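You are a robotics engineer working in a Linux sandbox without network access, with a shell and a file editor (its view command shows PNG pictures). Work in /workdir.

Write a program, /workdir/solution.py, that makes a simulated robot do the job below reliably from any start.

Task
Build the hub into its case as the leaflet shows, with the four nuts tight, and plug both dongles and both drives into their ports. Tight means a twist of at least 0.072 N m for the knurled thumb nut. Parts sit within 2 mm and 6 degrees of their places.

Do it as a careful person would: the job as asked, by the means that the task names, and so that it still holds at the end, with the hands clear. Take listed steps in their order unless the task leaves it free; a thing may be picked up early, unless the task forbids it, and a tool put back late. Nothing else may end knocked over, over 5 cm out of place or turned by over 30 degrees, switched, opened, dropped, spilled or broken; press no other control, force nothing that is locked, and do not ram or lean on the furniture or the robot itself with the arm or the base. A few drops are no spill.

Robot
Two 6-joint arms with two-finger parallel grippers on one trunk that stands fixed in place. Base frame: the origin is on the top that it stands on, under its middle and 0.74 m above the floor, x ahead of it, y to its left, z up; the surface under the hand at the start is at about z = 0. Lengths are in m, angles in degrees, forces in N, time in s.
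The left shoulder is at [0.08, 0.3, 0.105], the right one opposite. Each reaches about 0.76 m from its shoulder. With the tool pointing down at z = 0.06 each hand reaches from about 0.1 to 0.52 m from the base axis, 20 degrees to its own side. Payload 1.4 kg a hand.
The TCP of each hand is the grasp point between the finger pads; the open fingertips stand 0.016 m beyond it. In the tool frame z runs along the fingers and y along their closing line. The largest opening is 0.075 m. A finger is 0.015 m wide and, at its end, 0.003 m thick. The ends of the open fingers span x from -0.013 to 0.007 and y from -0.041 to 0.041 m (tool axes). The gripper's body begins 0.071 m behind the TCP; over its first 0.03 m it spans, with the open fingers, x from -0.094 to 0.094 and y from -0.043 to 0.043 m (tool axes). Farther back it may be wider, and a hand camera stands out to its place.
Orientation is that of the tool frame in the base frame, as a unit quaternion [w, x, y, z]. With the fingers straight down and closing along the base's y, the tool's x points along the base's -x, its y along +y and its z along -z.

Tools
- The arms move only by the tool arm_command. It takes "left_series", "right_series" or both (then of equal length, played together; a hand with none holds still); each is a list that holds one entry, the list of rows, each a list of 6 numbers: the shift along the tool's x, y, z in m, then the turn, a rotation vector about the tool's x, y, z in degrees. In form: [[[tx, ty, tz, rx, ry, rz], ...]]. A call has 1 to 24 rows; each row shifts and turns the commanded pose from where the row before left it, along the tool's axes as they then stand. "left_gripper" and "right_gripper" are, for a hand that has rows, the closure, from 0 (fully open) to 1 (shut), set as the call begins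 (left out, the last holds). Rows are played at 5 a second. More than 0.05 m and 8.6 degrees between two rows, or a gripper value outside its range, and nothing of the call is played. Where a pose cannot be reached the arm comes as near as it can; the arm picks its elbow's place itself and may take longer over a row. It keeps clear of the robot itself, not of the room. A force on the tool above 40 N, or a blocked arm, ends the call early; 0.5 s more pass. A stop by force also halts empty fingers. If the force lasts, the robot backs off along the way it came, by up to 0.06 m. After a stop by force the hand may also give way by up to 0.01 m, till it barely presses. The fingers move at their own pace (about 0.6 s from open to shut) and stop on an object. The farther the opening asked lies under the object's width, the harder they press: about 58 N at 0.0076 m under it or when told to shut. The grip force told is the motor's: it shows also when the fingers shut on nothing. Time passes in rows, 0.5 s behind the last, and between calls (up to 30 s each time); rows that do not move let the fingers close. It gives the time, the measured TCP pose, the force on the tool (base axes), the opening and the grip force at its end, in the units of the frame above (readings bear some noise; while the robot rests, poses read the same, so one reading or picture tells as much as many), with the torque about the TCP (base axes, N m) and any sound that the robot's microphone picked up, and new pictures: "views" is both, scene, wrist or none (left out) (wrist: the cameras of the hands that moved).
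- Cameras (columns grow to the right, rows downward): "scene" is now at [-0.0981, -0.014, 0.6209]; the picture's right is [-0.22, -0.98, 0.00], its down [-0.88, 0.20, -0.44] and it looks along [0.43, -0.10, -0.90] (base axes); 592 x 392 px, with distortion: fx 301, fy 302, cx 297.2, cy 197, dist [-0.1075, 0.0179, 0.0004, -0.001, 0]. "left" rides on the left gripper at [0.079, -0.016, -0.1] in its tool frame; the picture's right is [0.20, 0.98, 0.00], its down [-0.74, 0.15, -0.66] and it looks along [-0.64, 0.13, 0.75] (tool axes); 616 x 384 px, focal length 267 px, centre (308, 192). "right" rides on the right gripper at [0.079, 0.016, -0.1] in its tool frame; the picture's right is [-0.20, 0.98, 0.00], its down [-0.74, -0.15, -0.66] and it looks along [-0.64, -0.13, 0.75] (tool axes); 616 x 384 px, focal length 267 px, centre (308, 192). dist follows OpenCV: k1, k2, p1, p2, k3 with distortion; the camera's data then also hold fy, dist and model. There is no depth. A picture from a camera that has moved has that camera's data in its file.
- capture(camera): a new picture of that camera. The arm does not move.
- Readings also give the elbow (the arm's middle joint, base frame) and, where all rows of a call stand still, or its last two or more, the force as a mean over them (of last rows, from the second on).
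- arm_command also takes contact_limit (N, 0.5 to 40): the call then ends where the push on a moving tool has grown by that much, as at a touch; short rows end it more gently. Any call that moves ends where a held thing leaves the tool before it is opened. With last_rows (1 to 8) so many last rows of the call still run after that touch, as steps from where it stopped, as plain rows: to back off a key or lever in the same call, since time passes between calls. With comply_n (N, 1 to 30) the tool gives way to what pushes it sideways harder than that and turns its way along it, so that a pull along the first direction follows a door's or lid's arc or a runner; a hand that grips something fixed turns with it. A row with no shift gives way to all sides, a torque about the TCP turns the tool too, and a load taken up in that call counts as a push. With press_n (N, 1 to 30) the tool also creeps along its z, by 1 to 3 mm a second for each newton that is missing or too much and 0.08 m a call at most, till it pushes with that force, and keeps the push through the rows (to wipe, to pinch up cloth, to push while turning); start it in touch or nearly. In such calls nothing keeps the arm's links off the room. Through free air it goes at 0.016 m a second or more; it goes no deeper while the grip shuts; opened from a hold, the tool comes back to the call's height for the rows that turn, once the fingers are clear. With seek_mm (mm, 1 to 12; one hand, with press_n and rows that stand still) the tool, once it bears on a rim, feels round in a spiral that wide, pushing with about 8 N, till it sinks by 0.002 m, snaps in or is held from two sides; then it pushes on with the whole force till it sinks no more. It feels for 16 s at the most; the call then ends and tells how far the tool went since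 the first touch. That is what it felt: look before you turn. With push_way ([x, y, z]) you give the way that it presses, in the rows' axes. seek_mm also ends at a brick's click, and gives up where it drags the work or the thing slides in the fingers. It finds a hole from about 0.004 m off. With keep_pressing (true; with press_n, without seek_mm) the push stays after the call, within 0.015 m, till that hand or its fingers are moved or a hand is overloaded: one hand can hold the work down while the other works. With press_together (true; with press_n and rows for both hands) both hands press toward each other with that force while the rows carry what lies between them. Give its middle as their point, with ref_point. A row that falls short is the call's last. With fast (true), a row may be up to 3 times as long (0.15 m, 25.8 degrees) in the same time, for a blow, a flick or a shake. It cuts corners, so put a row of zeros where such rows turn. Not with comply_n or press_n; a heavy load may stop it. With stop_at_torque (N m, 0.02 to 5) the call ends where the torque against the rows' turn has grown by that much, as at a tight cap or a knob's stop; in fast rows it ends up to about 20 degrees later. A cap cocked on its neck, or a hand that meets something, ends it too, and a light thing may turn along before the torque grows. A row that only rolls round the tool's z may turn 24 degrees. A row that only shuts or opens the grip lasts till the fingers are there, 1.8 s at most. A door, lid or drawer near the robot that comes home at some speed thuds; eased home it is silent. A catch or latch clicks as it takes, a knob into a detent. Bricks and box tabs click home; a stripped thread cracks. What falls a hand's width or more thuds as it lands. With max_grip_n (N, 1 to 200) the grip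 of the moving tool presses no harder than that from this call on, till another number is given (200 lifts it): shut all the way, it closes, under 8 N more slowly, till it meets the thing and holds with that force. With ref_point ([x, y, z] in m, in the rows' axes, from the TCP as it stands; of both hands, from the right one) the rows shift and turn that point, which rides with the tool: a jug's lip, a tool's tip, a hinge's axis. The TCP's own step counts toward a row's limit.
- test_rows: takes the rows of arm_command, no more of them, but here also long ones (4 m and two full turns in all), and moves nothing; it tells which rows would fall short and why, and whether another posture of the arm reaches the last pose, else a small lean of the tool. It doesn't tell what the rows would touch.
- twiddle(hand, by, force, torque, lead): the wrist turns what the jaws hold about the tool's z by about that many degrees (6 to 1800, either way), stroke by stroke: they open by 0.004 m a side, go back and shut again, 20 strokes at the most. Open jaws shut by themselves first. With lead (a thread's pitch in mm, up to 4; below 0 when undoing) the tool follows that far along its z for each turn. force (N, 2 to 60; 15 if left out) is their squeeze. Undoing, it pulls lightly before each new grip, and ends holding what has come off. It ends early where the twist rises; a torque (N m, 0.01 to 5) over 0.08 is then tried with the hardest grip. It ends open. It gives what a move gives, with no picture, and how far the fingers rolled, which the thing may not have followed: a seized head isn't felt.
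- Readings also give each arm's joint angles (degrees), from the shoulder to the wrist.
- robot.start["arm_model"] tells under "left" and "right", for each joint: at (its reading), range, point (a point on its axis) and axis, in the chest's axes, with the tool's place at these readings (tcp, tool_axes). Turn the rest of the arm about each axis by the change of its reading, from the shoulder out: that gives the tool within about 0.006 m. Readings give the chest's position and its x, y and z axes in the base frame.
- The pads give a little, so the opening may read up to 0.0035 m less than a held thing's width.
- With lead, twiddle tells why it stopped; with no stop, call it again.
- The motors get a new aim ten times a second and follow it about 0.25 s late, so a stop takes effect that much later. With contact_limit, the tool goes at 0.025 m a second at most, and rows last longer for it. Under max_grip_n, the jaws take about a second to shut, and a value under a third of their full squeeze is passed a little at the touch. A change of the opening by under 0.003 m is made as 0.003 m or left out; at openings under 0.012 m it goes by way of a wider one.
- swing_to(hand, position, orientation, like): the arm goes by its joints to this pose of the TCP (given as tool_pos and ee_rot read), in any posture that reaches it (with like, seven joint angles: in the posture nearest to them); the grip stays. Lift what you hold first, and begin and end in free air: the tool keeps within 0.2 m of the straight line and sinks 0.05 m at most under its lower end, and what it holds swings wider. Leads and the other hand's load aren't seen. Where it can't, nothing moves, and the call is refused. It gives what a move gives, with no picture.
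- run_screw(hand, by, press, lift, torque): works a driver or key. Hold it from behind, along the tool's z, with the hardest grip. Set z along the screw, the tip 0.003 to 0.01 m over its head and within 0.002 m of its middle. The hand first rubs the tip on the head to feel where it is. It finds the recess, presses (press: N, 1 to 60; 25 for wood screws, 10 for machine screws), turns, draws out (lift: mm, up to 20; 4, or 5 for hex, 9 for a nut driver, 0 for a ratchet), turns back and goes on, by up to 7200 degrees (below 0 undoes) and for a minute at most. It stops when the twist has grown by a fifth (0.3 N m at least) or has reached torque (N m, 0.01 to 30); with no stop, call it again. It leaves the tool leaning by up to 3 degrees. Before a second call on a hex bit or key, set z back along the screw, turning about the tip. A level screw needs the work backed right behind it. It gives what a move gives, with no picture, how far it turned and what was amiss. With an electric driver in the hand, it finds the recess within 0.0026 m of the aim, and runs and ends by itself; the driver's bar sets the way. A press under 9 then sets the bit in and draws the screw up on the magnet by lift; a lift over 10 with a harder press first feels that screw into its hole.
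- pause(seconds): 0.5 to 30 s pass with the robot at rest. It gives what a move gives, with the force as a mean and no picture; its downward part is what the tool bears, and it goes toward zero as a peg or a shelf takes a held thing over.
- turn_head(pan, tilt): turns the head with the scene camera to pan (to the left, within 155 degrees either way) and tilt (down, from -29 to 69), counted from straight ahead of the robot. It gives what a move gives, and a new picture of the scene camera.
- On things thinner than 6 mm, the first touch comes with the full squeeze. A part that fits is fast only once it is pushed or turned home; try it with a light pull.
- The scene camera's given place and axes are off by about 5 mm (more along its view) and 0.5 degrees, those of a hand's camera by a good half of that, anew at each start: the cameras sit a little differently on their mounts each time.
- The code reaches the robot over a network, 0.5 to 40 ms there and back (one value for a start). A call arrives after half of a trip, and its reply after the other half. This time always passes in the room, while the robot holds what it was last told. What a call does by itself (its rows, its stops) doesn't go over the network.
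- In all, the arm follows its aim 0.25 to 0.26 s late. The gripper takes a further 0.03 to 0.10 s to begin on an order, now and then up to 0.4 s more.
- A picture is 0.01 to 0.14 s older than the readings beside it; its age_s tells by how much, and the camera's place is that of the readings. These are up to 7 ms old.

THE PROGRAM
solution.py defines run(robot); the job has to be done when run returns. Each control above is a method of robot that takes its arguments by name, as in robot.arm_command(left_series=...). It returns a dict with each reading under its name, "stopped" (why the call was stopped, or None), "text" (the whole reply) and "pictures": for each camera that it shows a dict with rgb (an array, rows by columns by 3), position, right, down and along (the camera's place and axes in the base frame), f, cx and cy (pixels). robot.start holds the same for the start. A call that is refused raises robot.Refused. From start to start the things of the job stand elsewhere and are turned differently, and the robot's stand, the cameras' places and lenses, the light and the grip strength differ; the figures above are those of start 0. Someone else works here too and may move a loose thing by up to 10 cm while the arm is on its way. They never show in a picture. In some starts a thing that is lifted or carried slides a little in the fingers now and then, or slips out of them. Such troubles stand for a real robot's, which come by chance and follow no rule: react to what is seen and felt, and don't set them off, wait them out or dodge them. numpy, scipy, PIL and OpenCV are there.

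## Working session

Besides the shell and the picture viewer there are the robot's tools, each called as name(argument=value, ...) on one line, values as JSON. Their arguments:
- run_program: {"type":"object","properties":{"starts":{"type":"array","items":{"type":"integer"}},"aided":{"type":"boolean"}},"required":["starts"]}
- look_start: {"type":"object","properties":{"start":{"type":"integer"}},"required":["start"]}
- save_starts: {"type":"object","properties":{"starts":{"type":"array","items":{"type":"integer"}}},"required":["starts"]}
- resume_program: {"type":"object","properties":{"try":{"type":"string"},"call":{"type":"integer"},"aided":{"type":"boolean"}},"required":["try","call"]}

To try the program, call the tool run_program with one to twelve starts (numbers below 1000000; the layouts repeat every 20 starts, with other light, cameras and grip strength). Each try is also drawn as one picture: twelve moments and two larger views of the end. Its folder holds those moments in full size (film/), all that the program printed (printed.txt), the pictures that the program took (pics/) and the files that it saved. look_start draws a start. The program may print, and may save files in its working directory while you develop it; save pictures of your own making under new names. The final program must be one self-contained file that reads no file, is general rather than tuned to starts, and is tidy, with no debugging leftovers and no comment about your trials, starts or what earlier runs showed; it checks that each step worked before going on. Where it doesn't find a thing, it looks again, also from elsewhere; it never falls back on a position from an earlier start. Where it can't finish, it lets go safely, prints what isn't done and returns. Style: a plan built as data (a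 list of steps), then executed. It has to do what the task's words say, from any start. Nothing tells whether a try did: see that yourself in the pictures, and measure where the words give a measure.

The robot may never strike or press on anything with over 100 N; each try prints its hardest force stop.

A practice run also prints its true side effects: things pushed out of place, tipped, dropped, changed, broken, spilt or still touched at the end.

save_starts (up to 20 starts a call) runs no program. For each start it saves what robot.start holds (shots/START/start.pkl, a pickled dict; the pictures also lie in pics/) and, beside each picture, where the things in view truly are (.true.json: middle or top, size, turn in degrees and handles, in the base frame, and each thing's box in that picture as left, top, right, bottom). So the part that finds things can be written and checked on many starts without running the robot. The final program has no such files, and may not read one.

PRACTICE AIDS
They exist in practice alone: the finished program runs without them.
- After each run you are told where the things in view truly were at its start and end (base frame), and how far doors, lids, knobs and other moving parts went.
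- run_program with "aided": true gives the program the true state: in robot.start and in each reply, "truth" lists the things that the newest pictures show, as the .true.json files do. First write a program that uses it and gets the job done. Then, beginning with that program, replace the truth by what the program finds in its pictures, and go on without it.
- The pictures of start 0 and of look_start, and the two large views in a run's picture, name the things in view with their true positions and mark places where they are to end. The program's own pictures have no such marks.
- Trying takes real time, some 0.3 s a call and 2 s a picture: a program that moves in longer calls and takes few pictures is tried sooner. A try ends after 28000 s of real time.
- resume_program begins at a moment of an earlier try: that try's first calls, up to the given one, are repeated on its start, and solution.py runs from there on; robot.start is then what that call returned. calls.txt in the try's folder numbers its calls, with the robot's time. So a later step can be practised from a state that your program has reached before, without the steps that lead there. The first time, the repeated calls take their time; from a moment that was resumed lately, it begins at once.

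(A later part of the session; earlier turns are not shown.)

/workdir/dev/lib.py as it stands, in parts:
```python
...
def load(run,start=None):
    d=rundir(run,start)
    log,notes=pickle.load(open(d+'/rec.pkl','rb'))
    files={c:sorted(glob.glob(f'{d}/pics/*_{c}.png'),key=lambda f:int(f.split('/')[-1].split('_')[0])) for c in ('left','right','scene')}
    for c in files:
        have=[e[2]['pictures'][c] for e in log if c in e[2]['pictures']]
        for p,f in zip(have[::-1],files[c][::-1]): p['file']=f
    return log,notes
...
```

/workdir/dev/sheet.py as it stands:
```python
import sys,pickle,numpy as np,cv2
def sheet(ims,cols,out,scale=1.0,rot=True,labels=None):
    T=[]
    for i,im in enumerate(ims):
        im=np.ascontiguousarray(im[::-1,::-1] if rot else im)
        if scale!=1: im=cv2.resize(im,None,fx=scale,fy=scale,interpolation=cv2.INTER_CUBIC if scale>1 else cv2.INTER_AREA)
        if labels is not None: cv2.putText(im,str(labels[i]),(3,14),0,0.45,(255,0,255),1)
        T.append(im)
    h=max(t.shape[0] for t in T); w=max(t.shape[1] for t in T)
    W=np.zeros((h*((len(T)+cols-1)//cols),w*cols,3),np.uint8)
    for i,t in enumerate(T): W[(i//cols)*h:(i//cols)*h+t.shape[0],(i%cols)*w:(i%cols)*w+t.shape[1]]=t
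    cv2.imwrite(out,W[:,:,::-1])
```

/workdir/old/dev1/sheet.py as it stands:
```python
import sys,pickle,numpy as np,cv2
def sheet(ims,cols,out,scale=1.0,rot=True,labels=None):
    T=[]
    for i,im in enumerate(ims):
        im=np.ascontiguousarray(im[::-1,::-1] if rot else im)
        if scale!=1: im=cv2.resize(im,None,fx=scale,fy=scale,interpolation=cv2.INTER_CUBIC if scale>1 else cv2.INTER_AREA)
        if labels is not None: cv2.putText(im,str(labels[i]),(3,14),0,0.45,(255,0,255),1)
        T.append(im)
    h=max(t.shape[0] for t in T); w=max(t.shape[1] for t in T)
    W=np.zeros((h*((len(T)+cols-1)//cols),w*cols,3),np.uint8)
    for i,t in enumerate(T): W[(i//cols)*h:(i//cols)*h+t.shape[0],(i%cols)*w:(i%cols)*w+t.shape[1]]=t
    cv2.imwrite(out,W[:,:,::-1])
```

run_program(starts=[273,276,277,278,279,280,281,282,283,284,288,292])

```text
start 273: the program ran to its end; ended at 2418 s after 1280 calls; force stops 0; side effects: none; picture: runs/054_start273/film.png
truly, at the start (base frame, m): soldered hub middle [0.371, 0.03, 0.028], turned -90.0 degrees; case cover middle [0.371, -0.24, 0.026], turned -90.0 degrees; knurled thumb nut middle [0.439, -0.163, 0.015], turned 142.0 degrees; knurled thumb nut middle [0.463, 0.15, 0.006], turned 149.0 degrees; short dongle middle [0.449, 0.005, 0.023], turned -90.0 degrees; long drive middle [0.437, -0.26, 0.023], turned -90.0 degrees; short dongle middle [0.449, -0.215, 0.023], turned -90.0 degrees; long drive middle [0.437, 0.05, 0.023], turned -90.0 degrees; yellow towel middle [0.361, 0.281, 0.022], its own corners [[0.413, 0.392, 0.007], [0.317, 0.38, 0.001], [0.3, 0.323, 0.009], [0.439, 0.189, 0.001]], 20% lying open; case bottom middle [0.361, -0.105, 0.043], turned -90.0 degrees; case kit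 board middle [0.371, -0.105, 0.015], turned -90.0 degrees; hub case leaflet middle [0.638, -0.082, 0.133], turned -90.0 degrees; teal t-shirt middle [0.318, -0.679, 0.046], its own corners (two of the hem, then the upper outer ends) [[0.219, -0.636, 0.002], [0.251, -0.655, 0.001], [0.221, -0.719, 0.03], [0.221, -0.704, 0.004]], the middle of its top edge [0.376, -0.7, 0.078], 12% lying open; blue test lead middle [0.393, 0.72, 0.002]
truly, at the end (base frame, m): soldered hub middle [0.36, -0.105, 0.044], turned -90.0 degrees; case cover middle [0.36, -0.104, 0.055], turned -90.0 degrees; short spacer middle [0.384, -0.081, 0.036], turned -110.0 degrees; long spacer middle [0.383, -0.128, 0.047], turned -2.0 degrees; short spacer middle [0.337, -0.081, 0.036], turned -34.0 degrees; long spacer middle [0.337, -0.081, 0.047], turned -157.0 degrees; long spacer middle [0.384, -0.081, 0.047], turned 83.0 degrees; knurled thumb nut middle [0.337, -0.081, 0.061], turned -168.0 degrees; knurled thumb nut middle [0.383, -0.128, 0.061], turned -83.0 degrees; knurled thumb nut middle [0.383, -0.081, 0.061], turned -77.0 degrees; short dongle middle [0.348, -0.071, 0.044], turned 180.0 degrees; long drive middle [0.372, -0.059, 0.044], turned 180.0 degrees; short dongle middle [0.372, -0.138, 0.044], turned 0.0 degrees; long drive middle [0.349, -0.151, 0.044], turned 1.0 degrees; yellow towel middle [0.361, 0.281, 0.022], its own corners [[0.413, 0.392, 0.007], [0.317, 0.38, 0.001], [0.3, 0.323, 0.009], [0.439, 0.189, 0.001]], 20% lying open; teal t-shirt middle [0.318, -0.679, 0.046], its own corners (two of the hem, then the upper outer ends) [[0.219, -0.636, 0.002], [0.251, -0.655, 0.001], [0.221, -0.719, 0.03], [0.221, -0.704, 0.004]], the middle of its top edge [0.376,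 -0.7, 0.078], 12% lying open

start 276: the program ran to its end; ended at 2431 s after 1289 calls; force stops 0; side effects: none; picture: runs/054_start276/film.png
truly, at the start (base frame, m): soldered hub middle [0.321, 0.08, 0.028], turned -90.0 degrees; case cover middle [0.321, -0.19, 0.026], turned -90.0 degrees; knurled thumb nut middle [0.467, -0.097, 0.015], turned 168.0 degrees; knurled thumb nut middle [0.316, -0.263, 0.015], turned -172.0 degrees; short dongle middle [0.399, 0.055, 0.023], turned -90.0 degrees; long drive middle [0.387, -0.21, 0.023], turned -90.0 degrees; short dongle middle [0.399, -0.165, 0.023], turned -90.0 degrees; long drive middle [0.387, 0.1, 0.023], turned -90.0 degrees; yellow towel middle [0.311, 0.331, 0.022], its own corners [[0.363, 0.442, 0.007], [0.267, 0.43, 0.001], [0.25, 0.373, 0.009], [0.389, 0.239, 0.001]], 20% lying open; case bottom middle [0.311, -0.055, 0.043], turned -90.0 degrees; case kit board middle [0.321, -0.055, 0.015], turned -90.0 degrees; hub case leaflet middle [0.586, -0.055, 0.133], turned -90.0 degrees; teal t-shirt middle [0.268, -0.629, 0.046], its own corners (two of the hem, then the upper outer ends) [[0.169, -0.586, 0.002], [0.201, -0.605, 0.001], [0.171, -0.669, 0.03], [0.171, -0.654, 0.004]], the middle of its top edge [0.326, -0.65, 0.078], 12% lying open
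truly, at the end (base frame, m): soldered hub middle [0.311, -0.054, 0.044], turned -90.0 degrees; case cover middle [0.311, -0.055, 0.055], turned -90.0 degrees; long spacer middle [0.287, -0.031, 0.047], turned 92.0 degrees; short spacer middle [0.333, -0.031, 0.036], turned -120.0 degrees; long spacer middle [0.334, -0.031, 0.047], turned 42.0 degrees; short spacer middle [0.287, -0.031, 0.036], turned -22.0 degrees; long spacer middle [0.287, -0.078, 0.047], turned 69.0 degrees; long spacer middle [0.334, -0.078, 0.047], turned 6.0 degrees; knurled thumb nut middle [0.334, -0.078, 0.061], turned -137.0 degrees; knurled thumb nut middle [0.287, -0.031, 0.061], turned 60.0 degrees; knurled thumb nut middle [0.334, -0.031, 0.061], turned 148.0 degrees; knurled thumb nut middle [0.287, -0.078, 0.061], turned -77.0 degrees; short dongle middle [0.299, -0.021, 0.044], turned -180.0 degrees; long drive middle [0.322, -0.009, 0.044], turned -180.0 degrees; short dongle middle [0.323, -0.088, 0.044], turned 0.0 degrees; long drive middle [0.299, -0.1, 0.044], turned 0.0 degrees

start 277: the program ran to its end; ended at 2401 s after 1267 calls; force stops 0; side effects: none; picture: runs/054_start277/film.png
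truly, at the start (base frame, m): soldered hub middle [0.271, 0.18, 0.028], turned -90.0 degrees; case cover middle [0.271, -0.09, 0.026], turned -90.0 degrees; knurled thumb nut middle [0.399, 0.208, 0.015], turned -152.0 degrees; short dongle middle [0.349, 0.155, 0.023], turned -90.0 degrees; long drive middle [0.337, -0.11, 0.023], turned -90.0 degrees; short dongle middle [0.349, -0.065, 0.023], turned -90.0 degrees; long drive middle [0.337, 0.2, 0.023], turned -90.0 degrees; yellow towel middle [0.261, 0.431, 0.022], its own corners [[0.313, 0.542, 0.007], [0.217, 0.53, 0.001], [0.2, 0.473, 0.009], [0.339, 0.339, 0.001]], 20% lying open; hub case leaflet middle [0.543, 0.1, 0.133], turned -89.0 degrees; teal t-shirt middle [0.218, -0.529, 0.046], its own corners (two of the hem, then the upper outer ends) [[0.119, -0.486, 0.002], [0.151, -0.505, 0.001], [0.121, -0.569, 0.03], [0.121, -0.554, 0.004]], the middle of its top edge [0.276, -0.55, 0.078], 12% lying open; case bottom middle [0.261, 0.045, 0.043], turned -90.0 degrees; case kit board middle [0.271, 0.045, 0.015], turned -90.0 degrees
truly, at the end (base frame, m): soldered hub middle [0.261, 0.045, 0.044], turned -90.0 degrees; case cover middle [0.261, 0.045, 0.055], turned -90.0 degrees; long spacer middle [0.237, 0.068, 0.047], turned 3.0 degrees; long spacer middle [0.284, 0.068, 0.047], turned 64.0 degrees; short spacer middle [0.237, 0.068, 0.036], turned -61.0 degrees; knurled thumb nut middle [0.237, 0.068, 0.061], turned -92.0 degrees; knurled thumb nut middle [0.284, 0.068, 0.061], turned -123.0 degrees; short dongle middle [0.249, 0.079, 0.044], turned 180.0 degrees; long drive middle [0.273, 0.091, 0.044], turned 180.0 degrees; short dongle middle [0.273, 0.011, 0.044], turned 0.0 degrees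; long drive middle [0.249, -0.001, 0.044], turned 0.0 degrees; teal t-shirt middle [0.218, -0.529, 0.046], its own corners (two of the hem, then the upper outer ends) [[0.119, -0.486, 0.002], [0.151, -0.505, 0.001], [0.121, -0.569, 0.03], [0.121, -0.554, 0.004]], the middle of its top edge [0.276, -0.55, 0.078], 12% lying open; yellow towel middle [0.261, 0.431, 0.022], its own corners [[0.313, 0.542, 0.007], [0.217, 0.53, 0.001], [0.2, 0.473, 0.009], [0.339, 0.339, 0.001]], 20% lying open; case bottom middle [0.26, 0.045, 0.043], turned -90.0 degrees

start 278: the program ran to its end; ended at 2303 s after 1216 calls; force stops 0; side effects: none; picture: runs/054_start278/film.png
truly, at the start (base frame, m): soldered hub middle [0.371, 0.13, 0.028], turned -90.0 degrees; case cover middle [0.371, -0.14, 0.026], turned -90.0 degrees; knurled thumb nut middle [0.368, 0.21, 0.015], turned -85.0 degrees; knurled thumb nut middle [0.433, -0.212, 0.015], turned 46.0 degrees; short dongle middle [0.449, 0.105, 0.023], turned -90.0 degrees; long drive middle [0.437, -0.16, 0.023], turned -90.0 degrees; short dongle middle [0.449, -0.115, 0.023], turned -90.0 degrees; long drive middle [0.437, 0.15, 0.023], turned -90.0 degrees; yellow towel middle [0.361, 0.381, 0.022], its own corners [[0.413, 0.492, 0.007], [0.317, 0.48, 0.001], [0.3, 0.423, 0.009], [0.439, 0.289, 0.001]], 20% lying open; teal t-shirt middle [0.318, -0.579, 0.046], its own corners (two of the hem, then the upper outer ends) [[0.219, -0.536, 0.002], [0.251, -0.555, 0.001], [0.221, -0.619, 0.03], [0.221, -0.604, 0.004]], the middle of its top edge [0.376, -0.6, 0.078], 12% lying open; case bottom middle [0.361, -0.005, 0.043], turned -90.0 degrees; case kit board middle [0.371, -0.005, 0.015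], turned -90.0 degrees; hub case leaflet middle [0.642, -0.04, 0.133], turned -90.0 degrees
truly, at the end (base frame, m): soldered hub middle [0.36, -0.006, 0.044], turned -90.0 degrees; case cover middle [0.36, -0.006, 0.055], turned -90.0 degrees; long spacer middle [0.337, -0.029, 0.047], turned 136.0 degrees; short spacer middle [0.337, -0.029, 0.036], turned -152.0 degrees; long spacer middle [0.384, -0.029, 0.047], turned 100.0 degrees; knurled thumb nut middle [0.337, 0.018, 0.061], turned -77.0 degrees; knurled thumb nut middle [0.337, -0.029, 0.061], turned 111.0 degrees; knurled thumb nut middle [0.384, -0.029, 0.061], turned 150.0 degrees; short dongle middle [0.349, 0.028, 0.044], turned -180.0 degrees; long drive middle [0.372, 0.04, 0.044], turned -180.0 degrees; short dongle middle [0.372, -0.04, 0.044], turned 0.0 degrees; long drive middle [0.349, -0.052, 0.044], turned 0.0 degrees; teal t-shirt middle [0.318, -0.579, 0.046], its own corners (two of the hem, then the upper outer ends) [[0.219, -0.536, 0.002], [0.251, -0.555, 0.001], [0.221, -0.619, 0.03], [0.221, -0.604, 0.004]], the middle of its top edge [0.376, -0.6, 0.078], 12% lying open; yellow towel middle [0.361, 0.381, 0.022], its own corners [[0.413, 0.492, 0.007], [0.317, 0.48, 0.001], [0.3, 0.423, 0.009], [0.439, 0.289, 0.001]], 20% lying open; blue test lead middle [0.393, 0.82, 0.002]

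start 279: the program ran to its end; ended at 2245 s after 1199 calls; force stops 0; side effects: none; picture: runs/054_start279/film.png
truly, at the start (base frame, m): soldered hub middle [0.371, 0.23, 0.028], turned -90.0 degrees; case cover middle [0.371, -0.04, 0.026], turned -90.0 degrees; knurled thumb nut middle [0.411, 0.322, 0.006], turned 0.0 degrees; knurled thumb nut middle [0.418, 0.032, 0.015], turned 175.0 degrees; knurled thumb nut middle [0.425, 0.15, 0.015], turned -168.0 degrees; knurled thumb nut middle [0.336, 0.175, 0.015], turned 89.0 degrees; short dongle middle [0.449, 0.205, 0.023], turned -90.0 degrees; long drive middle [0.437, -0.06, 0.023], turned -90.0 degrees; short dongle middle [0.449, -0.015, 0.023], turned -90.0 degrees; long drive middle [0.437, 0.25, 0.023], turned -90.0 degrees; teal t-shirt middle [0.318, -0.479, 0.046], its own corners (two of the hem, then the upper outer ends) [[0.219, -0.436, 0.002], [0.251, -0.455, 0.001], [0.221, -0.519, 0.03], [0.221, -0.504, 0.004]], the middle of its top edge [0.376, -0.5, 0.078], 12% lying open; yellow towel middle [0.361, 0.481, 0.022], its own corners [[0.413, 0.592, 0.007], [0.317, 0.58, 0.001], [0.3, 0.523, 0.009], [0.439, 0.389, 0.001]], 20% lying open; case bottom middle [0.361, 0.095, 0.043], turned -90.0 degrees; case kit board middle [0.371, 0.095, 0.015], turned -90.0 degrees; hub case leaflet middle [0.636, 0.095, 0.133], turned -90.0 degrees
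truly, at the end (base frame, m): soldered hub middle [0.36, 0.095, 0.044], turned -90.0 degrees; case cover middle [0.361, 0.095, 0.055], turned -90.0 degrees; short spacer middle [0.337, 0.072, 0.036], turned 159.0 degrees; long spacer middle [0.337, 0.072, 0.047], turned 23.0 degrees; knurled thumb nut middle [0.384, 0.119, 0.061], turned -16.0 degrees; knurled thumb nut middle [0.384, 0.072, 0.061], turned 139.0 degrees; knurled thumb nut middle [0.337, 0.119, 0.061], turned -152.0 degrees; knurled thumb nut middle [0.337, 0.072, 0.061], turned 74.0 degrees; short dongle middle [0.349, 0.13, 0.044], turned 178.0 degrees; long drive middle [0.372, 0.141, 0.044], turned 180.0 degrees; short dongle middle [0.373, 0.061, 0.044], turned 0.0 degrees; long drive middle [0.348, 0.049, 0.044], turned -1.0 degrees; teal t-shirt middle [0.318, -0.479, 0.046], its own corners (two of the hem, then the upper outer ends) [[0.219, -0.436, 0.002], [0.251, -0.455, 0.001], [0.221, -0.519, 0.03], [0.221, -0.504, 0.004]], the middle of its top edge [0.376, -0.5, 0.078], 12% lying open; yellow towel middle [0.361, 0.481, 0.022], its own corners [[0.413, 0.592, 0.007], [0.317, 0.58, 0.001], [0.3, 0.523, 0.009], [0.439, 0.389, 0.001]], 20% lying open; case bottom middle [0.361, 0.095, 0.043], turned -90.0 degrees; case kit board middle [0.371, 0.096, 0.015], turned -90.0 degrees

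start 280: the program ran to its end; ended at 2173 s after 1178 calls; force stops 0; side effects: none; picture: runs/054_start280/film.png
truly, at the start (base frame, m): soldered hub middle [0.321, 0.18, 0.028], turned -90.0 degrees; case cover middle [0.321, -0.09, 0.026], turned -90.0 degrees; knurled thumb nut middle [0.428, 0.233, 0.015], turned 5.0 degrees; knurled thumb nut middle [0.335, 0.091, 0.015], turned 38.0 degrees; knurled thumb nut middle [0.441, 0.162, 0.015], turned -59.0 degrees; short dongle middle [0.399, 0.155, 0.023], turned -90.0 degrees; long drive middle [0.387, -0.11, 0.023], turned -90.0 degrees; short dongle middle [0.399, -0.065, 0.023], turned -90.0 degrees; long drive middle [0.387, 0.2, 0.023], turned -90.0 degrees; yellow towel middle [0.311, 0.431, 0.022], its own corners [[0.363, 0.542, 0.007], [0.267, 0.53, 0.001], [0.25, 0.473, 0.009], [0.389, 0.339, 0.001]], 20% lying open; teal t-shirt middle [0.268, -0.529, 0.046], its own corners (two of the hem, then the upper outer ends) [[0.169, -0.486, 0.002], [0.201, -0.505, 0.001], [0.171, -0.569, 0.03], [0.171, -0.554, 0.004]], the middle of its top edge [0.326, -0.55, 0.078], 12% lying open; case bottom middle [0.311, 0.045, 0.043], turned -90.0 degrees; case kit board middle [0.321, 0.045, 0.015], turned -90.0 degrees; hub case leaflet middle [0.593, 0.047, 0.133], turned -91.0 degrees
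truly, at the end (base frame, m): soldered hub middle [0.311, 0.045, 0.044], turned -90.0 degrees; case cover middle [0.311, 0.045, 0.055], turned -91.0 degrees; long spacer middle [0.334, 0.068, 0.047], turned 18.0 degrees; knurled thumb nut middle [0.287, 0.069, 0.061], turned -167.0 degrees; knurled thumb nut middle [0.287, 0.022, 0.061], turned -15.0 degrees; knurled thumb nut middle [0.334, 0.069, 0.061], turned -28.0 degrees; knurled thumb nut middle [0.334, 0.022, 0.061], turned 12.0 degrees; short dongle middle [0.299, 0.079, 0.044], turned 180.0 degrees; long drive middle [0.323, 0.091, 0.044], turned 180.0 degrees; short dongle middle [0.323, 0.012, 0.044], turned 0.0 degrees; long drive middle [0.299, 0.0, 0.044], turned 0.0 degrees; teal t-shirt middle [0.268, -0.529, 0.046], its own corners (two of the hem, then the upper outer ends) [[0.169, -0.486, 0.002], [0.201, -0.505, 0.001], [0.171, -0.569, 0.03], [0.171, -0.554, 0.004]], the middle of its top edge [0.326, -0.55, 0.078], 12% lying open; yellow towel middle [0.311, 0.431, 0.022], its own corners [[0.363, 0.542, 0.007], [0.267, 0.53, 0.001], [0.25, 0.473, 0.009], [0.389, 0.339, 0.001]], 20% lying open; case bottom middle [0.311, 0.045, 0.043], turned -90.0 degrees; case kit board middle [0.321, 0.046, 0.015], turned -90.0 degrees

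start 281: the program ran to its end; ended at 2426 s after 1270 calls; force stops 0; side effects: none; picture: runs/054_start281/film.png
truly, at the start (base frame, m): soldered hub middle [0.371, 0.23, 0.028], turned -90.0 degrees; case cover middle [0.371, -0.04, 0.026], turned -90.0 degrees; knurled thumb nut middle [0.405, -0.131, 0.006], turned 0.0 degrees; knurled thumb nut middle [0.348, 0.01, 0.015], turned 174.0 degrees; knurled thumb nut middle [0.328, 0.192, 0.015], turned -82.0 degrees; short dongle middle [0.449, 0.205, 0.023], turned -90.0 degrees; long drive middle [0.437, -0.06, 0.023], turned -90.0 degrees; short dongle middle [0.449, -0.015, 0.023], turned -90.0 degrees; long drive middle [0.437, 0.25, 0.023], turned -90.0 degrees; yellow towel middle [0.361, 0.481, 0.022], its own corners [[0.413, 0.592, 0.007], [0.317, 0.58, 0.001], [0.3, 0.523, 0.009], [0.439, 0.389, 0.001]], 20% lying open; teal t-shirt middle [0.318, -0.479, 0.046], its own corners (two of the hem, then the upper outer ends) [[0.219, -0.436, 0.002], [0.251, -0.455, 0.001], [0.221, -0.519, 0.03], [0.221, -0.504, 0.004]], the middle of its top edge [0.376, -0.5, 0.078], 12% lying open; case bottom middle [0.361, 0.095, 0.043], turned -90.0 degrees; case kit board middle [0.371, 0.095, 0.015], turned -90.0 degrees; hub case leaflet middle [0.645, 0.082, 0.133], turned -91.0 degrees
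truly, at the end (base frame, m): soldered hub middle [0.361, 0.093, 0.044], turned -90.0 degrees; case cover middle [0.361, 0.093, 0.055], turned -90.0 degrees; long spacer middle [0.337, 0.07, 0.047], turned -69.0 degrees; short spacer middle [0.337, 0.07, 0.036], turned 164.0 degrees; knurled thumb nut middle [0.384, 0.07, 0.061], turned 119.0 degrees; knurled thumb nut middle [0.384, 0.117, 0.061], turned -151.0 degrees; knurled thumb nut middle [0.337, 0.117, 0.061], turned -144.0 degrees; knurled thumb nut middle [0.337, 0.07, 0.061], turned -78.0 degrees; short dongle middle [0.349, 0.127, 0.044], turned 180.0 degrees; long drive middle [0.373, 0.139, 0.044], turned 180.0 degrees; short dongle middle [0.372, 0.059, 0.044], turned 0.0 degrees; long drive middle [0.349, 0.047, 0.045], turned 1.0 degrees; teal t-shirt middle [0.318, -0.479, 0.046], its own corners (two of the hem, then the upper outer ends) [[0.219, -0.436, 0.002], [0.251, -0.455, 0.001], [0.221, -0.519, 0.03], [0.221, -0.504, 0.004]], the middle of its top edge [0.376, -0.5, 0.078], 12% lying open; yellow towel middle [0.361, 0.481, 0.022], its own corners [[0.413, 0.592, 0.007], [0.317, 0.58, 0.001], [0.3, 0.523, 0.009], [0.439, 0.389, 0.001]], 20% lying open; case bottom middle [0.361, 0.094, 0.043], turned -90.0 degrees; case kit board middle [0.371, 0.094, 0.015], turned -90.0 degrees

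start 282: the program ran to its end; ended at 2051 s after 1118 calls; force stops 1, the hardest at 40 N; side effects: hc nut0 is still touched; picture: runs/054_start282/film.png
truly, at the start (base frame, m): soldered hub middle [0.321, 0.08, 0.028], turned -90.0 degrees; case cover middle [0.321, -0.19, 0.026], turned -90.0 degrees; knurled thumb nut middle [0.463, -0.164, 0.015], turned -32.0 degrees; knurled thumb nut middle [0.439, 0.161, 0.015], turned 110.0 degrees; short dongle middle [0.399, 0.055, 0.023], turned -90.0 degrees; long drive middle [0.387, -0.21, 0.023], turned -90.0 degrees; short dongle middle [0.399, -0.165, 0.023], turned -90.0 degrees; long drive middle [0.387, 0.1, 0.023], turned -90.0 degrees; yellow towel middle [0.311, 0.331, 0.022], its own corners [[0.363, 0.442, 0.007], [0.267, 0.43, 0.001], [0.25, 0.373, 0.009], [0.389, 0.239, 0.001]], 20% lying open; case bottom middle [0.311, -0.055, 0.043], turned -90.0 degrees; case kit board middle [0.321, -0.055, 0.015], turned -90.0 degrees; hub case leaflet middle [0.597, -0.032, 0.133], turned -90.0 degrees; teal t-shirt middle [0.268, -0.629, 0.046], its own corners (two of the hem, then the upper outer ends) [[0.169, -0.586, 0.002], [0.201, -0.605, 0.001], [0.171, -0.669, 0.03], [0.171, -0.654, 0.004]], the middle of its top edge [0.326, -0.65, 0.078], 12% lying open
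truly, at the end (base frame, m): soldered hub middle [0.309, -0.056, 0.046], turned -84.0 degrees; case cover middle [0.31, -0.057, 0.057], turned -84.0 degrees; long spacer middle [0.289, -0.082, 0.048], turned -17.0 degrees; knurled thumb nut middle [0.288, -0.083, 0.061], turned -142.0 degrees; short dongle middle [0.295, 0.013, 0.014], turned 179.0 degrees; long drive middle [0.387, -0.211, 0.023], turned -90.0 degrees; short dongle middle [0.399, -0.166, 0.023], turned -90.0 degrees; long drive middle [0.387, 0.099, 0.023], turned -90.0 degrees; case bottom middle [0.309, -0.056, 0.045], turned -84.0 degrees; case kit board middle [0.321, -0.057, 0.015], turned -90.0 degrees; teal t-shirt middle [0.268, -0.629, 0.046], its own corners (two of the hem, then the upper outer ends) [[0.169, -0.586, 0.002], [0.201, -0.605, 0.001], [0.171, -0.669, 0.03], [0.171, -0.654, 0.004]], the middle of its top edge [0.326, -0.65, 0.078], 12% lying open; hub case leaflet middle [0.597, -0.032, 0.133], turned -90.0 degrees; yellow towel middle [0.311, 0.331, 0.022], its own corners [[0.363, 0.442, 0.007], [0.267, 0.43, 0.001], [0.25, 0.373, 0.009], [0.389, 0.239, 0.001]], 20% lying open
Stopped: the left arm did not get through.
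Not done: plug_in dongle, plug_in dongle, plug_in red drive, plug_in blue drive
While clearing the hands: the left arm did not get through.
While clearing the hands: the left arm did not get through.

start 283: the program ran to its end; ended at 2481 s after 1292 calls; force stops 0; side effects: none; picture: runs/054_start283/film.png
truly, at the start (base frame, m): soldered hub middle [0.371, 0.08, 0.028], turned -90.0 degrees; case cover middle [0.371, -0.19, 0.026], turned -90.0 degrees; knurled thumb nut middle [0.389, -0.108, 0.015], turned -18.0 degrees; short dongle middle [0.449, 0.055, 0.023], turned -90.0 degrees; long drive middle [0.437, -0.21, 0.023], turned -90.0 degrees; short dongle middle [0.449, -0.165, 0.023], turned -90.0 degrees; long drive middle [0.437, 0.1, 0.023], turned -90.0 degrees; yellow towel middle [0.361, 0.331, 0.022], its own corners [[0.413, 0.442, 0.007], [0.317, 0.43, 0.001], [0.3, 0.373, 0.009], [0.439, 0.239, 0.001]], 20% lying open; case bottom middle [0.361, -0.055, 0.043], turned -90.0 degrees; case kit board middle [0.371, -0.055, 0.015], turned -90.0 degrees; teal t-shirt middle [0.318, -0.629, 0.046], its own corners (two of the hem, then the upper outer ends) [[0.219, -0.586, 0.002], [0.251, -0.605, 0.001], [0.221, -0.669, 0.03], [0.221, -0.654, 0.004]], the middle of its top edge [0.376, -0.65, 0.078], 12% lying open; hub case leaflet middle [0.64, -0.036, 0.133], turned -89.0 degrees
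truly, at the end (base frame, m): soldered hub middle [0.361, -0.056, 0.044], turned -90.0 degrees; case cover middle [0.361, -0.056, 0.055], turned -90.0 degrees; long spacer middle [0.338, -0.079, 0.047], turned 4.0 degrees; short spacer middle [0.384, -0.033, 0.036], turned -109.0 degrees; long spacer middle [0.384, -0.079, 0.047], turned -23.0 degrees; short spacer middle [0.337, -0.033, 0.036], turned -26.0 degrees; long spacer middle [0.337, -0.033, 0.047], turned 161.0 degrees; long spacer middle [0.384, -0.033, 0.047], turned -1.0 degrees; knurled thumb nut middle [0.337, -0.033, 0.061], turned 149.0 degrees; knurled thumb nut middle [0.384, -0.033, 0.061], turned 46.0 degrees; knurled thumb nut middle [0.384, -0.079, 0.061], turned -77.0 degrees; short dongle middle [0.349, -0.022, 0.044], turned 180.0 degrees; long drive middle [0.373, -0.01, 0.044], turned 180.0 degrees; short dongle middle [0.373, -0.09, 0.044], turned 0.0 degrees; long drive middle [0.349, -0.102, 0.045], turned 0.0 degrees; teal t-shirt middle [0.318, -0.629, 0.046], its own corners (two of the hem, then the upper outer ends) [[0.219, -0.586, 0.002], [0.251, -0.605, 0.001], [0.221, -0.669, 0.03], [0.221, -0.654, 0.004]], the middle of its top edge [0.376, -0.65, 0.078], 12% lying open

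start 284: the program ran to its end; ended at 2268 s after 1205 calls; force stops 0; side effects: none; picture: runs/054_start284/film.png
truly, at the start (base frame, m): soldered hub middle [0.371, 0.18, 0.028], turned -90.0 degrees; case cover middle [0.371, -0.09, 0.026], turned -90.0 degrees; knurled thumb nut middle [0.49, 0.249, 0.015], turned -107.0 degrees; knurled thumb nut middle [0.34, 0.253, 0.015], turned -151.0 degrees; short dongle middle [0.449, 0.155, 0.023], turned -90.0 degrees; long drive middle [0.437, -0.11, 0.023], turned -90.0 degrees; short dongle middle [0.449, -0.065, 0.023], turned -90.0 degrees; long drive middle [0.437, 0.2, 0.023], turned -90.0 degrees; yellow towel middle [0.361, 0.431, 0.022], its own corners [[0.413, 0.542, 0.007], [0.317, 0.53, 0.001], [0.3, 0.473, 0.009], [0.439, 0.339, 0.001]], 20% lying open; teal t-shirt middle [0.318, -0.529, 0.046], its own corners (two of the hem, then the upper outer ends) [[0.219, -0.486, 0.002], [0.251, -0.505, 0.001], [0.221, -0.569, 0.03], [0.221, -0.554, 0.004]], the middle of its top edge [0.376, -0.55, 0.078], 12% lying open; case bottom middle [0.361, 0.045, 0.043], turned -90.0 degrees; case kit board middle [0.371, 0.045, 0.015], turned -90.0 degrees; hub case leaflet middle [0.635, 0.068, 0.133], turned -89.0 degrees
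truly, at the end (base frame, m): soldered hub middle [0.361, 0.045, 0.044], turned -90.0 degrees; case cover middle [0.361, 0.044, 0.055], turned -90.0 degrees; knurled thumb nut middle [0.338, 0.022, 0.061], turned -151.0 degrees; short dongle middle [0.349, 0.079, 0.044], turned 179.0 degrees; long drive middle [0.373, 0.09, 0.044], turned 180.0 degrees; short dongle middle [0.373, 0.011, 0.044], turned 0.0 degrees; long drive middle [0.35, -0.001, 0.045], turned 0.0 degrees; teal t-shirt middle [0.318, -0.529, 0.046], its own corners (two of the hem, then the upper outer ends) [[0.219, -0.486, 0.002], [0.251, -0.505, 0.001], [0.221, -0.569, 0.03], [0.221, -0.554, 0.004]], the middle of its top edge [0.376, -0.55, 0.078], 12% lying open; yellow towel middle [0.361, 0.431, 0.022], its own corners [[0.413, 0.542, 0.007], [0.317, 0.53, 0.001], [0.3, 0.473, 0.009], [0.439, 0.339, 0.001]], 20% lying open

start 288: the program ran to its end; ended at 2165 s after 1157 calls; force stops 0; side effects: none; picture: runs/054_start288/film.png
truly, at the start (base frame, m): soldered hub middle [0.321, 0.23, 0.028], turned -90.0 degrees; case cover middle [0.321, -0.04, 0.026], turned -90.0 degrees; long spacer middle [0.132, -0.018, 0.006], turned -59.0 degrees; knurled thumb nut middle [0.441, -0.118, 0.015], turned 109.0 degrees; knurled thumb nut middle [0.293, 0.271, 0.015], turned 70.0 degrees; knurled thumb nut middle [0.349, 0.147, 0.015], turned -77.0 degrees; knurled thumb nut middle [0.437, 0.273, 0.015], turned -2.0 degrees; short dongle middle [0.399, 0.205, 0.023], turned -90.0 degrees; long drive middle [0.387, -0.06, 0.023], turned -90.0 degrees; short dongle middle [0.399, -0.015, 0.023], turned -90.0 degrees; long drive middle [0.387, 0.25, 0.023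], turned -90.0 degrees; yellow towel middle [0.311, 0.481, 0.022], its own corners [[0.363, 0.592, 0.007], [0.267, 0.58, 0.001], [0.25, 0.523, 0.009], [0.389, 0.389, 0.001]], 20% lying open; teal t-shirt middle [0.268, -0.479, 0.046], its own corners (two of the hem, then the upper outer ends) [[0.169, -0.436, 0.002], [0.201, -0.455, 0.001], [0.171, -0.519, 0.03], [0.171, -0.504, 0.004]], the middle of its top edge [0.326, -0.5, 0.078], 12% lying open; case bottom middle [0.311, 0.095, 0.043], turned -90.0 degrees; case kit board middle [0.321, 0.095, 0.015], turned -90.0 degrees; hub case leaflet middle [0.589, 0.106, 0.133], turned -91.0 degrees
truly, at the end (base frame, m): soldered hub middle [0.311, 0.095, 0.044], turned -90.0 degrees; case cover middle [0.311, 0.095, 0.055], turned -90.0 degrees; short spacer middle [0.287, 0.072, 0.036], turned 175.0 degrees; long spacer middle [0.288, 0.072, 0.047], turned 69.0 degrees; knurled thumb nut middle [0.334, 0.119, 0.061], turned -148.0 degrees; knurled thumb nut middle [0.287, 0.072, 0.061], turned 65.0 degrees; knurled thumb nut middle [0.287, 0.119, 0.061], turned -164.0 degrees; knurled thumb nut middle [0.334, 0.072, 0.061], turned 70.0 degrees; short dongle middle [0.299, 0.13, 0.044], turned 179.0 degrees; long drive middle [0.323, 0.141, 0.044], turned 180.0 degrees; short dongle middle [0.323, 0.062, 0.044], turned 0.0 degrees; long drive middle [0.3, 0.05, 0.044], turned 1.0 degrees; teal t-shirt middle [0.268, -0.479, 0.046], its own corners (two of the hem, then the upper outer ends) [[0.169, -0.436, 0.002], [0.201, -0.455, 0.001], [0.171, -0.519, 0.03], [0.171, -0.504, 0.004]], the middle of its top edge [0.326, -0.5, 0.078], 12% lying open; yellow towel middle [0.311, 0.481, 0.022], its own corners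 [[0.363, 0.592, 0.007], [0.267, 0.58, 0.001], [0.25, 0.523, 0.009], [0.389, 0.389, 0.001]], 20% lying open; case bottom middle [0.311, 0.096, 0.043], turned -90.0 degrees; case kit board middle [0.321, 0.096, 0.015], turned -90.0 degrees

start 292: the program ran to its end; ended at 2250 s after 1212 calls; force stops 0; side effects: none; picture: runs/054_start292/film.png
truly, at the start (base frame, m): soldered hub middle [0.271, 0.18, 0.028], turned -90.0 degrees; case cover middle [0.271, -0.09, 0.026], turned -90.0 degrees; short dongle middle [0.349, 0.155, 0.023], turned -90.0 degrees; long drive middle [0.337, -0.11, 0.023], turned -90.0 degrees; short dongle middle [0.349, -0.065, 0.023], turned -90.0 degrees; long drive middle [0.337, 0.2, 0.023], turned -90.0 degrees; yellow towel middle [0.261, 0.431, 0.022], its own corners [[0.313, 0.542, 0.007], [0.217, 0.53, 0.001], [0.2, 0.473, 0.009], [0.339, 0.339, 0.001]], 20% lying open; hub case leaflet middle [0.543, 0.069, 0.133], turned -91.0 degrees; teal t-shirt middle [0.218, -0.529, 0.046], its own corners (two of the hem, then the upper outer ends) [[0.119, -0.486, 0.002], [0.151, -0.505, 0.001], [0.121, -0.569, 0.03], [0.121, -0.554, 0.004]], the middle of its top edge [0.276, -0.55, 0.078], 12% lying open; case bottom middle [0.261, 0.045, 0.043], turned -90.0 degrees; case kit board middle [0.271, 0.045, 0.015], turned -90.0 degrees
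truly, at the end (base frame, m): soldered hub middle [0.261, 0.045, 0.044], turned -90.0 degrees; case cover middle [0.261, 0.045, 0.055], turned -90.0 degrees; long spacer middle [0.238, 0.022, 0.047], turned -141.0 degrees; knurled thumb nut middle [0.237, 0.022, 0.061], turned -2.0 degrees; knurled thumb nut middle [0.238, 0.069, 0.061], turned -92.0 degrees; short dongle middle [0.249, 0.079, 0.044], turned 180.0 degrees; long drive middle [0.273, 0.091, 0.044], turned 180.0 degrees; short dongle middle [0.273, 0.012, 0.044], turned 0.0 degrees; long drive middle [0.249, 0.0, 0.044], turned 0.0 degrees; teal t-shirt middle [0.218, -0.529, 0.046], its own corners (two of the hem, then the upper outer ends) [[0.119, -0.486, 0.002], [0.151, -0.505, 0.001], [0.121, -0.569, 0.03], [0.121, -0.554, 0.004]], the middle of its top edge [0.276, -0.55, 0.078], 12% lying open; yellow towel middle [0.261, 0.431, 0.022], its own corners [[0.313, 0.542, 0.007], [0.217, 0.53, 0.001], [0.2, 0.473, 0.009], [0.339, 0.339, 0.001]], 20% lying open; case bottom middle [0.261, 0.045, 0.043], turned -90.0 degrees; case kit board middle [0.271, 0.046, 0.015], turned -90.0 degrees
```

```bash
cd /workdir; d=runs/054_start282; ls $d $d/film; ls $d/pics | sort -t_ -k1 -n | tail -22 | tr '\n' ' '; tail -75 $d/calls.txt | cut -c1-190
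```

```text
runs/054_start282:
calls.txt
film
film.png
pics
printed.txt
solution.py

runs/054_start282/film:
00_0s.png
01_42s.png
02_102s.png
03_177s.png
04_346s.png
05_475s.png
06_726s.png
07_993s.png
08_1224s.png
09_1437s.png
10_1771s.png
11_2051s.png
1023_left.json 1023_left.png 1032_left.json 1032_left.png 1036_left.json 1036_left.png 1048_left.json 1048_left.png 1062_left.json 1062_left.png 1077_left.json 1077_left.png 1089_left.json 1089_left.png 1104_left.json 1104_left.png 1127_left.json 1127_left.png 1139_left.json 1139_left.png 1150_left.json 1150_left.png 1044 1919.2 s capture
1045 1921.0 s arm_command
1046 1922.9 s arm_command
1047 1924.8 s arm_command
1048 1926.8 s arm_command
1049 1928.7 s arm_command
1050 1930.7 s arm_command
1051 1932.7 s arm_command
1052 1934.2 s arm_command
1053 1937.1 s arm_command
1054 1939.7 s arm_command
1055 1940.5 s arm_command
1056 1944.5 s arm_command
1057 1946.6 s arm_command
1058 1951.0 s arm_command
1059 1953.5 s arm_command
1060 1958.5 s arm_command
1061 1962.8 s arm_command
1062 1965.4 s arm_command
1063 1968.1 s arm_command
1064 1969.5 s arm_command
1065 1971.2 s arm_command
1066 1971.2 s capture
1067 1973.6 s arm_command
1068 1975.3 s arm_command
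1069 1977.1 s arm_command
1070 1978.8 s arm_command
1071 1980.6 s arm_command
1072 1982.3 s arm_command
1073 1984.1 s arm_command
1074 1985.8 s arm_command
1075 1988.4 s arm_command
1076 1991.9 s arm_command
1077 1993.7 s arm_command
1078 1993.7 s capture
1079 1995.8 s arm_command
1080 1997.5 s arm_command
1081 1999.2 s arm_command
1082 2001.0 s arm_command
1083 2002.8 s arm_command
1084 2004.5 s arm_command
1085 2006.2 s arm_command
1086 2008.0 s arm_command
1087 2008.9 s arm_command
1088 2010.8 s arm_command
1089 2010.9 s capture
1090 2012.8 s arm_command
1091 2014.6 s arm_command
1092 2016.3 s arm_command
1093 2018.1 s arm_command
1094 2019.8 s arm_command
1095 2021.6 s arm_command
1096 2023.3 s arm_command
1097 2025.1 s arm_command
1098 2027.2 s arm_command
1099 2029.2 s arm_command
1100 2029.9 s arm_command
1101 2030.9 s arm_command
1102 2032.0 s arm_command
1103 2033.0 s arm_command
1104 2034.3 s arm_command
1105 2035.3 s arm_command
1106 2037.0 s arm_command
1107 2037.9 s arm_command
1108 2038.7 s arm_command
1109 2039.6 s arm_command
1110 2040.4 s arm_command
1111 2041.3 s arm_command
1112 2042.1 s arm_command
1113 2043.0 s arm_command
1114 2043.8 s arm_command
1115 2044.7 s arm_command
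1116 2045.5 s arm_command
1117 2046.3 s arm_command
1118 2050.5 s arm_command
```

View /workdir/runs/054_start282/film.png

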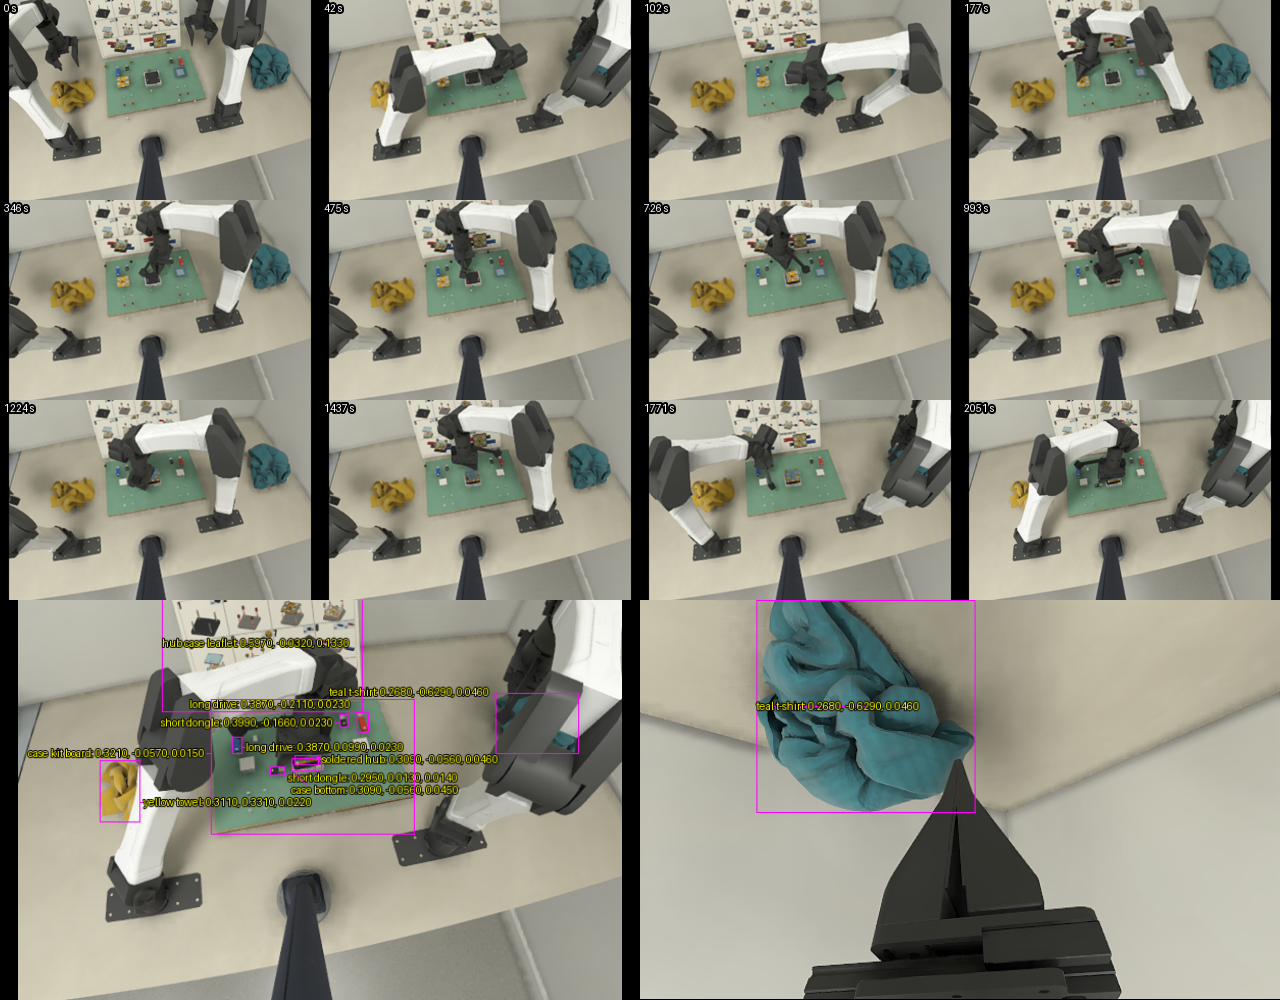

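```bash
cd /workdir; d=runs/054_start282; ls $d/pics/*.png | sed 's/.*\///' | sort -t_ -k1 -n | tail -20 | tr '\n' ' '; python3 - <<'EOF'
import sys,glob,cv2,json,numpy as np
sys.path.insert(0,'/workdir/dev')
from sheet import sheet
fs=sorted(glob.glob('/workdir/runs/054_start282/pics/*.png'),key=lambda f:int(f.split('/')[-1].split('_')[0]))[-15:]
ims=[cv2.imread(f)[:,:,::-1][130:340,170:450] for f in fs]
ims=[cv2.resize(i,None,fx=1.35,fy=1.35,interpolation=cv2.INTER_CUBIC) for i in ims]
sheet(ims,4,'/tmp/s.png',labels=[f.split('/')[-1] for f in fs])
print()
for f in fs:
    j=json.load(open(f[:-3]+'json')); print(f.split('/')[-1],np.round(j['position'],3),np.round(j['along'],2))
EOF
grep -n capture $d/calls.txt | tail -16 | cut -d: -f2 | tr '\n' ';'
```

```text
906_left.png 922_left.png 937_left.png 950_left.png 963_left.png 979_left.png 993_left.png 1006_left.png 1019_left.png 1023_left.png 1032_left.png 1036_left.png 1048_left.png 1062_left.png 1077_left.png 1089_left.png 1104_left.png 1127_left.png 1139_left.png 1150_left.png 
979_left.png [ 0.311 -0.106  0.175] [ 0.21  0.65 -0.74]
993_left.png [ 0.314 -0.106  0.176] [ 0.2   0.65 -0.74]
1006_left.png [ 0.31  -0.105  0.177] [ 0.21  0.64 -0.74]
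1019_left.png [0.413 0.026 0.188] [-0.58 -0.44 -0.69]
1023_left.png [0.267 0.049 0.086] [ 0.96  0.1  -0.25]
1032_left.png [0.266 0.049 0.066] [ 0.96  0.1  -0.26]
1036_left.png [0.296 0.121 0.119] [ 0.06 -0.88 -0.47]
1048_left.png [0.302 0.107 0.134] [ 0.05 -0.79 -0.61]
1062_left.png [0.298 0.106 0.135] [ 0.06 -0.79 -0.61]
1077_left.png [0.297 0.107 0.135] [ 0.06 -0.79 -0.61]
1089_left.png [0.298 0.084 0.162] [ 0.05 -0.59 -0.8 ]
1104_left.png [0.299 0.101 0.134] [ 0.07 -0.8  -0.6 ]
1127_left.png [0.294 0.106 0.135] [ 0.07 -0.81 -0.58]
1139_left.png [0.298 0.063 0.183] [ 0.05 -0.5  -0.87]
1150_left.png [0.297 0.066 0.184] [ 0.03 -0.47 -0.88]
906 1673.1 s capture;921 1699.3 s capture;935 1722.5 s capture;948 1743.8 s capture;961 1760.5 s capture;965 1768.0 s capture;973 1783.5 s capture;977 1792.0 s capture;989 1814.0 s capture;1003 1842.2 s capture;1017 1870.2 s capture;1029 1890.8 s capture;1044 1919.2 s capture;1066 1971.2 s capture;1078 1993.7 s capture;1089 2010.9 s capture;
```

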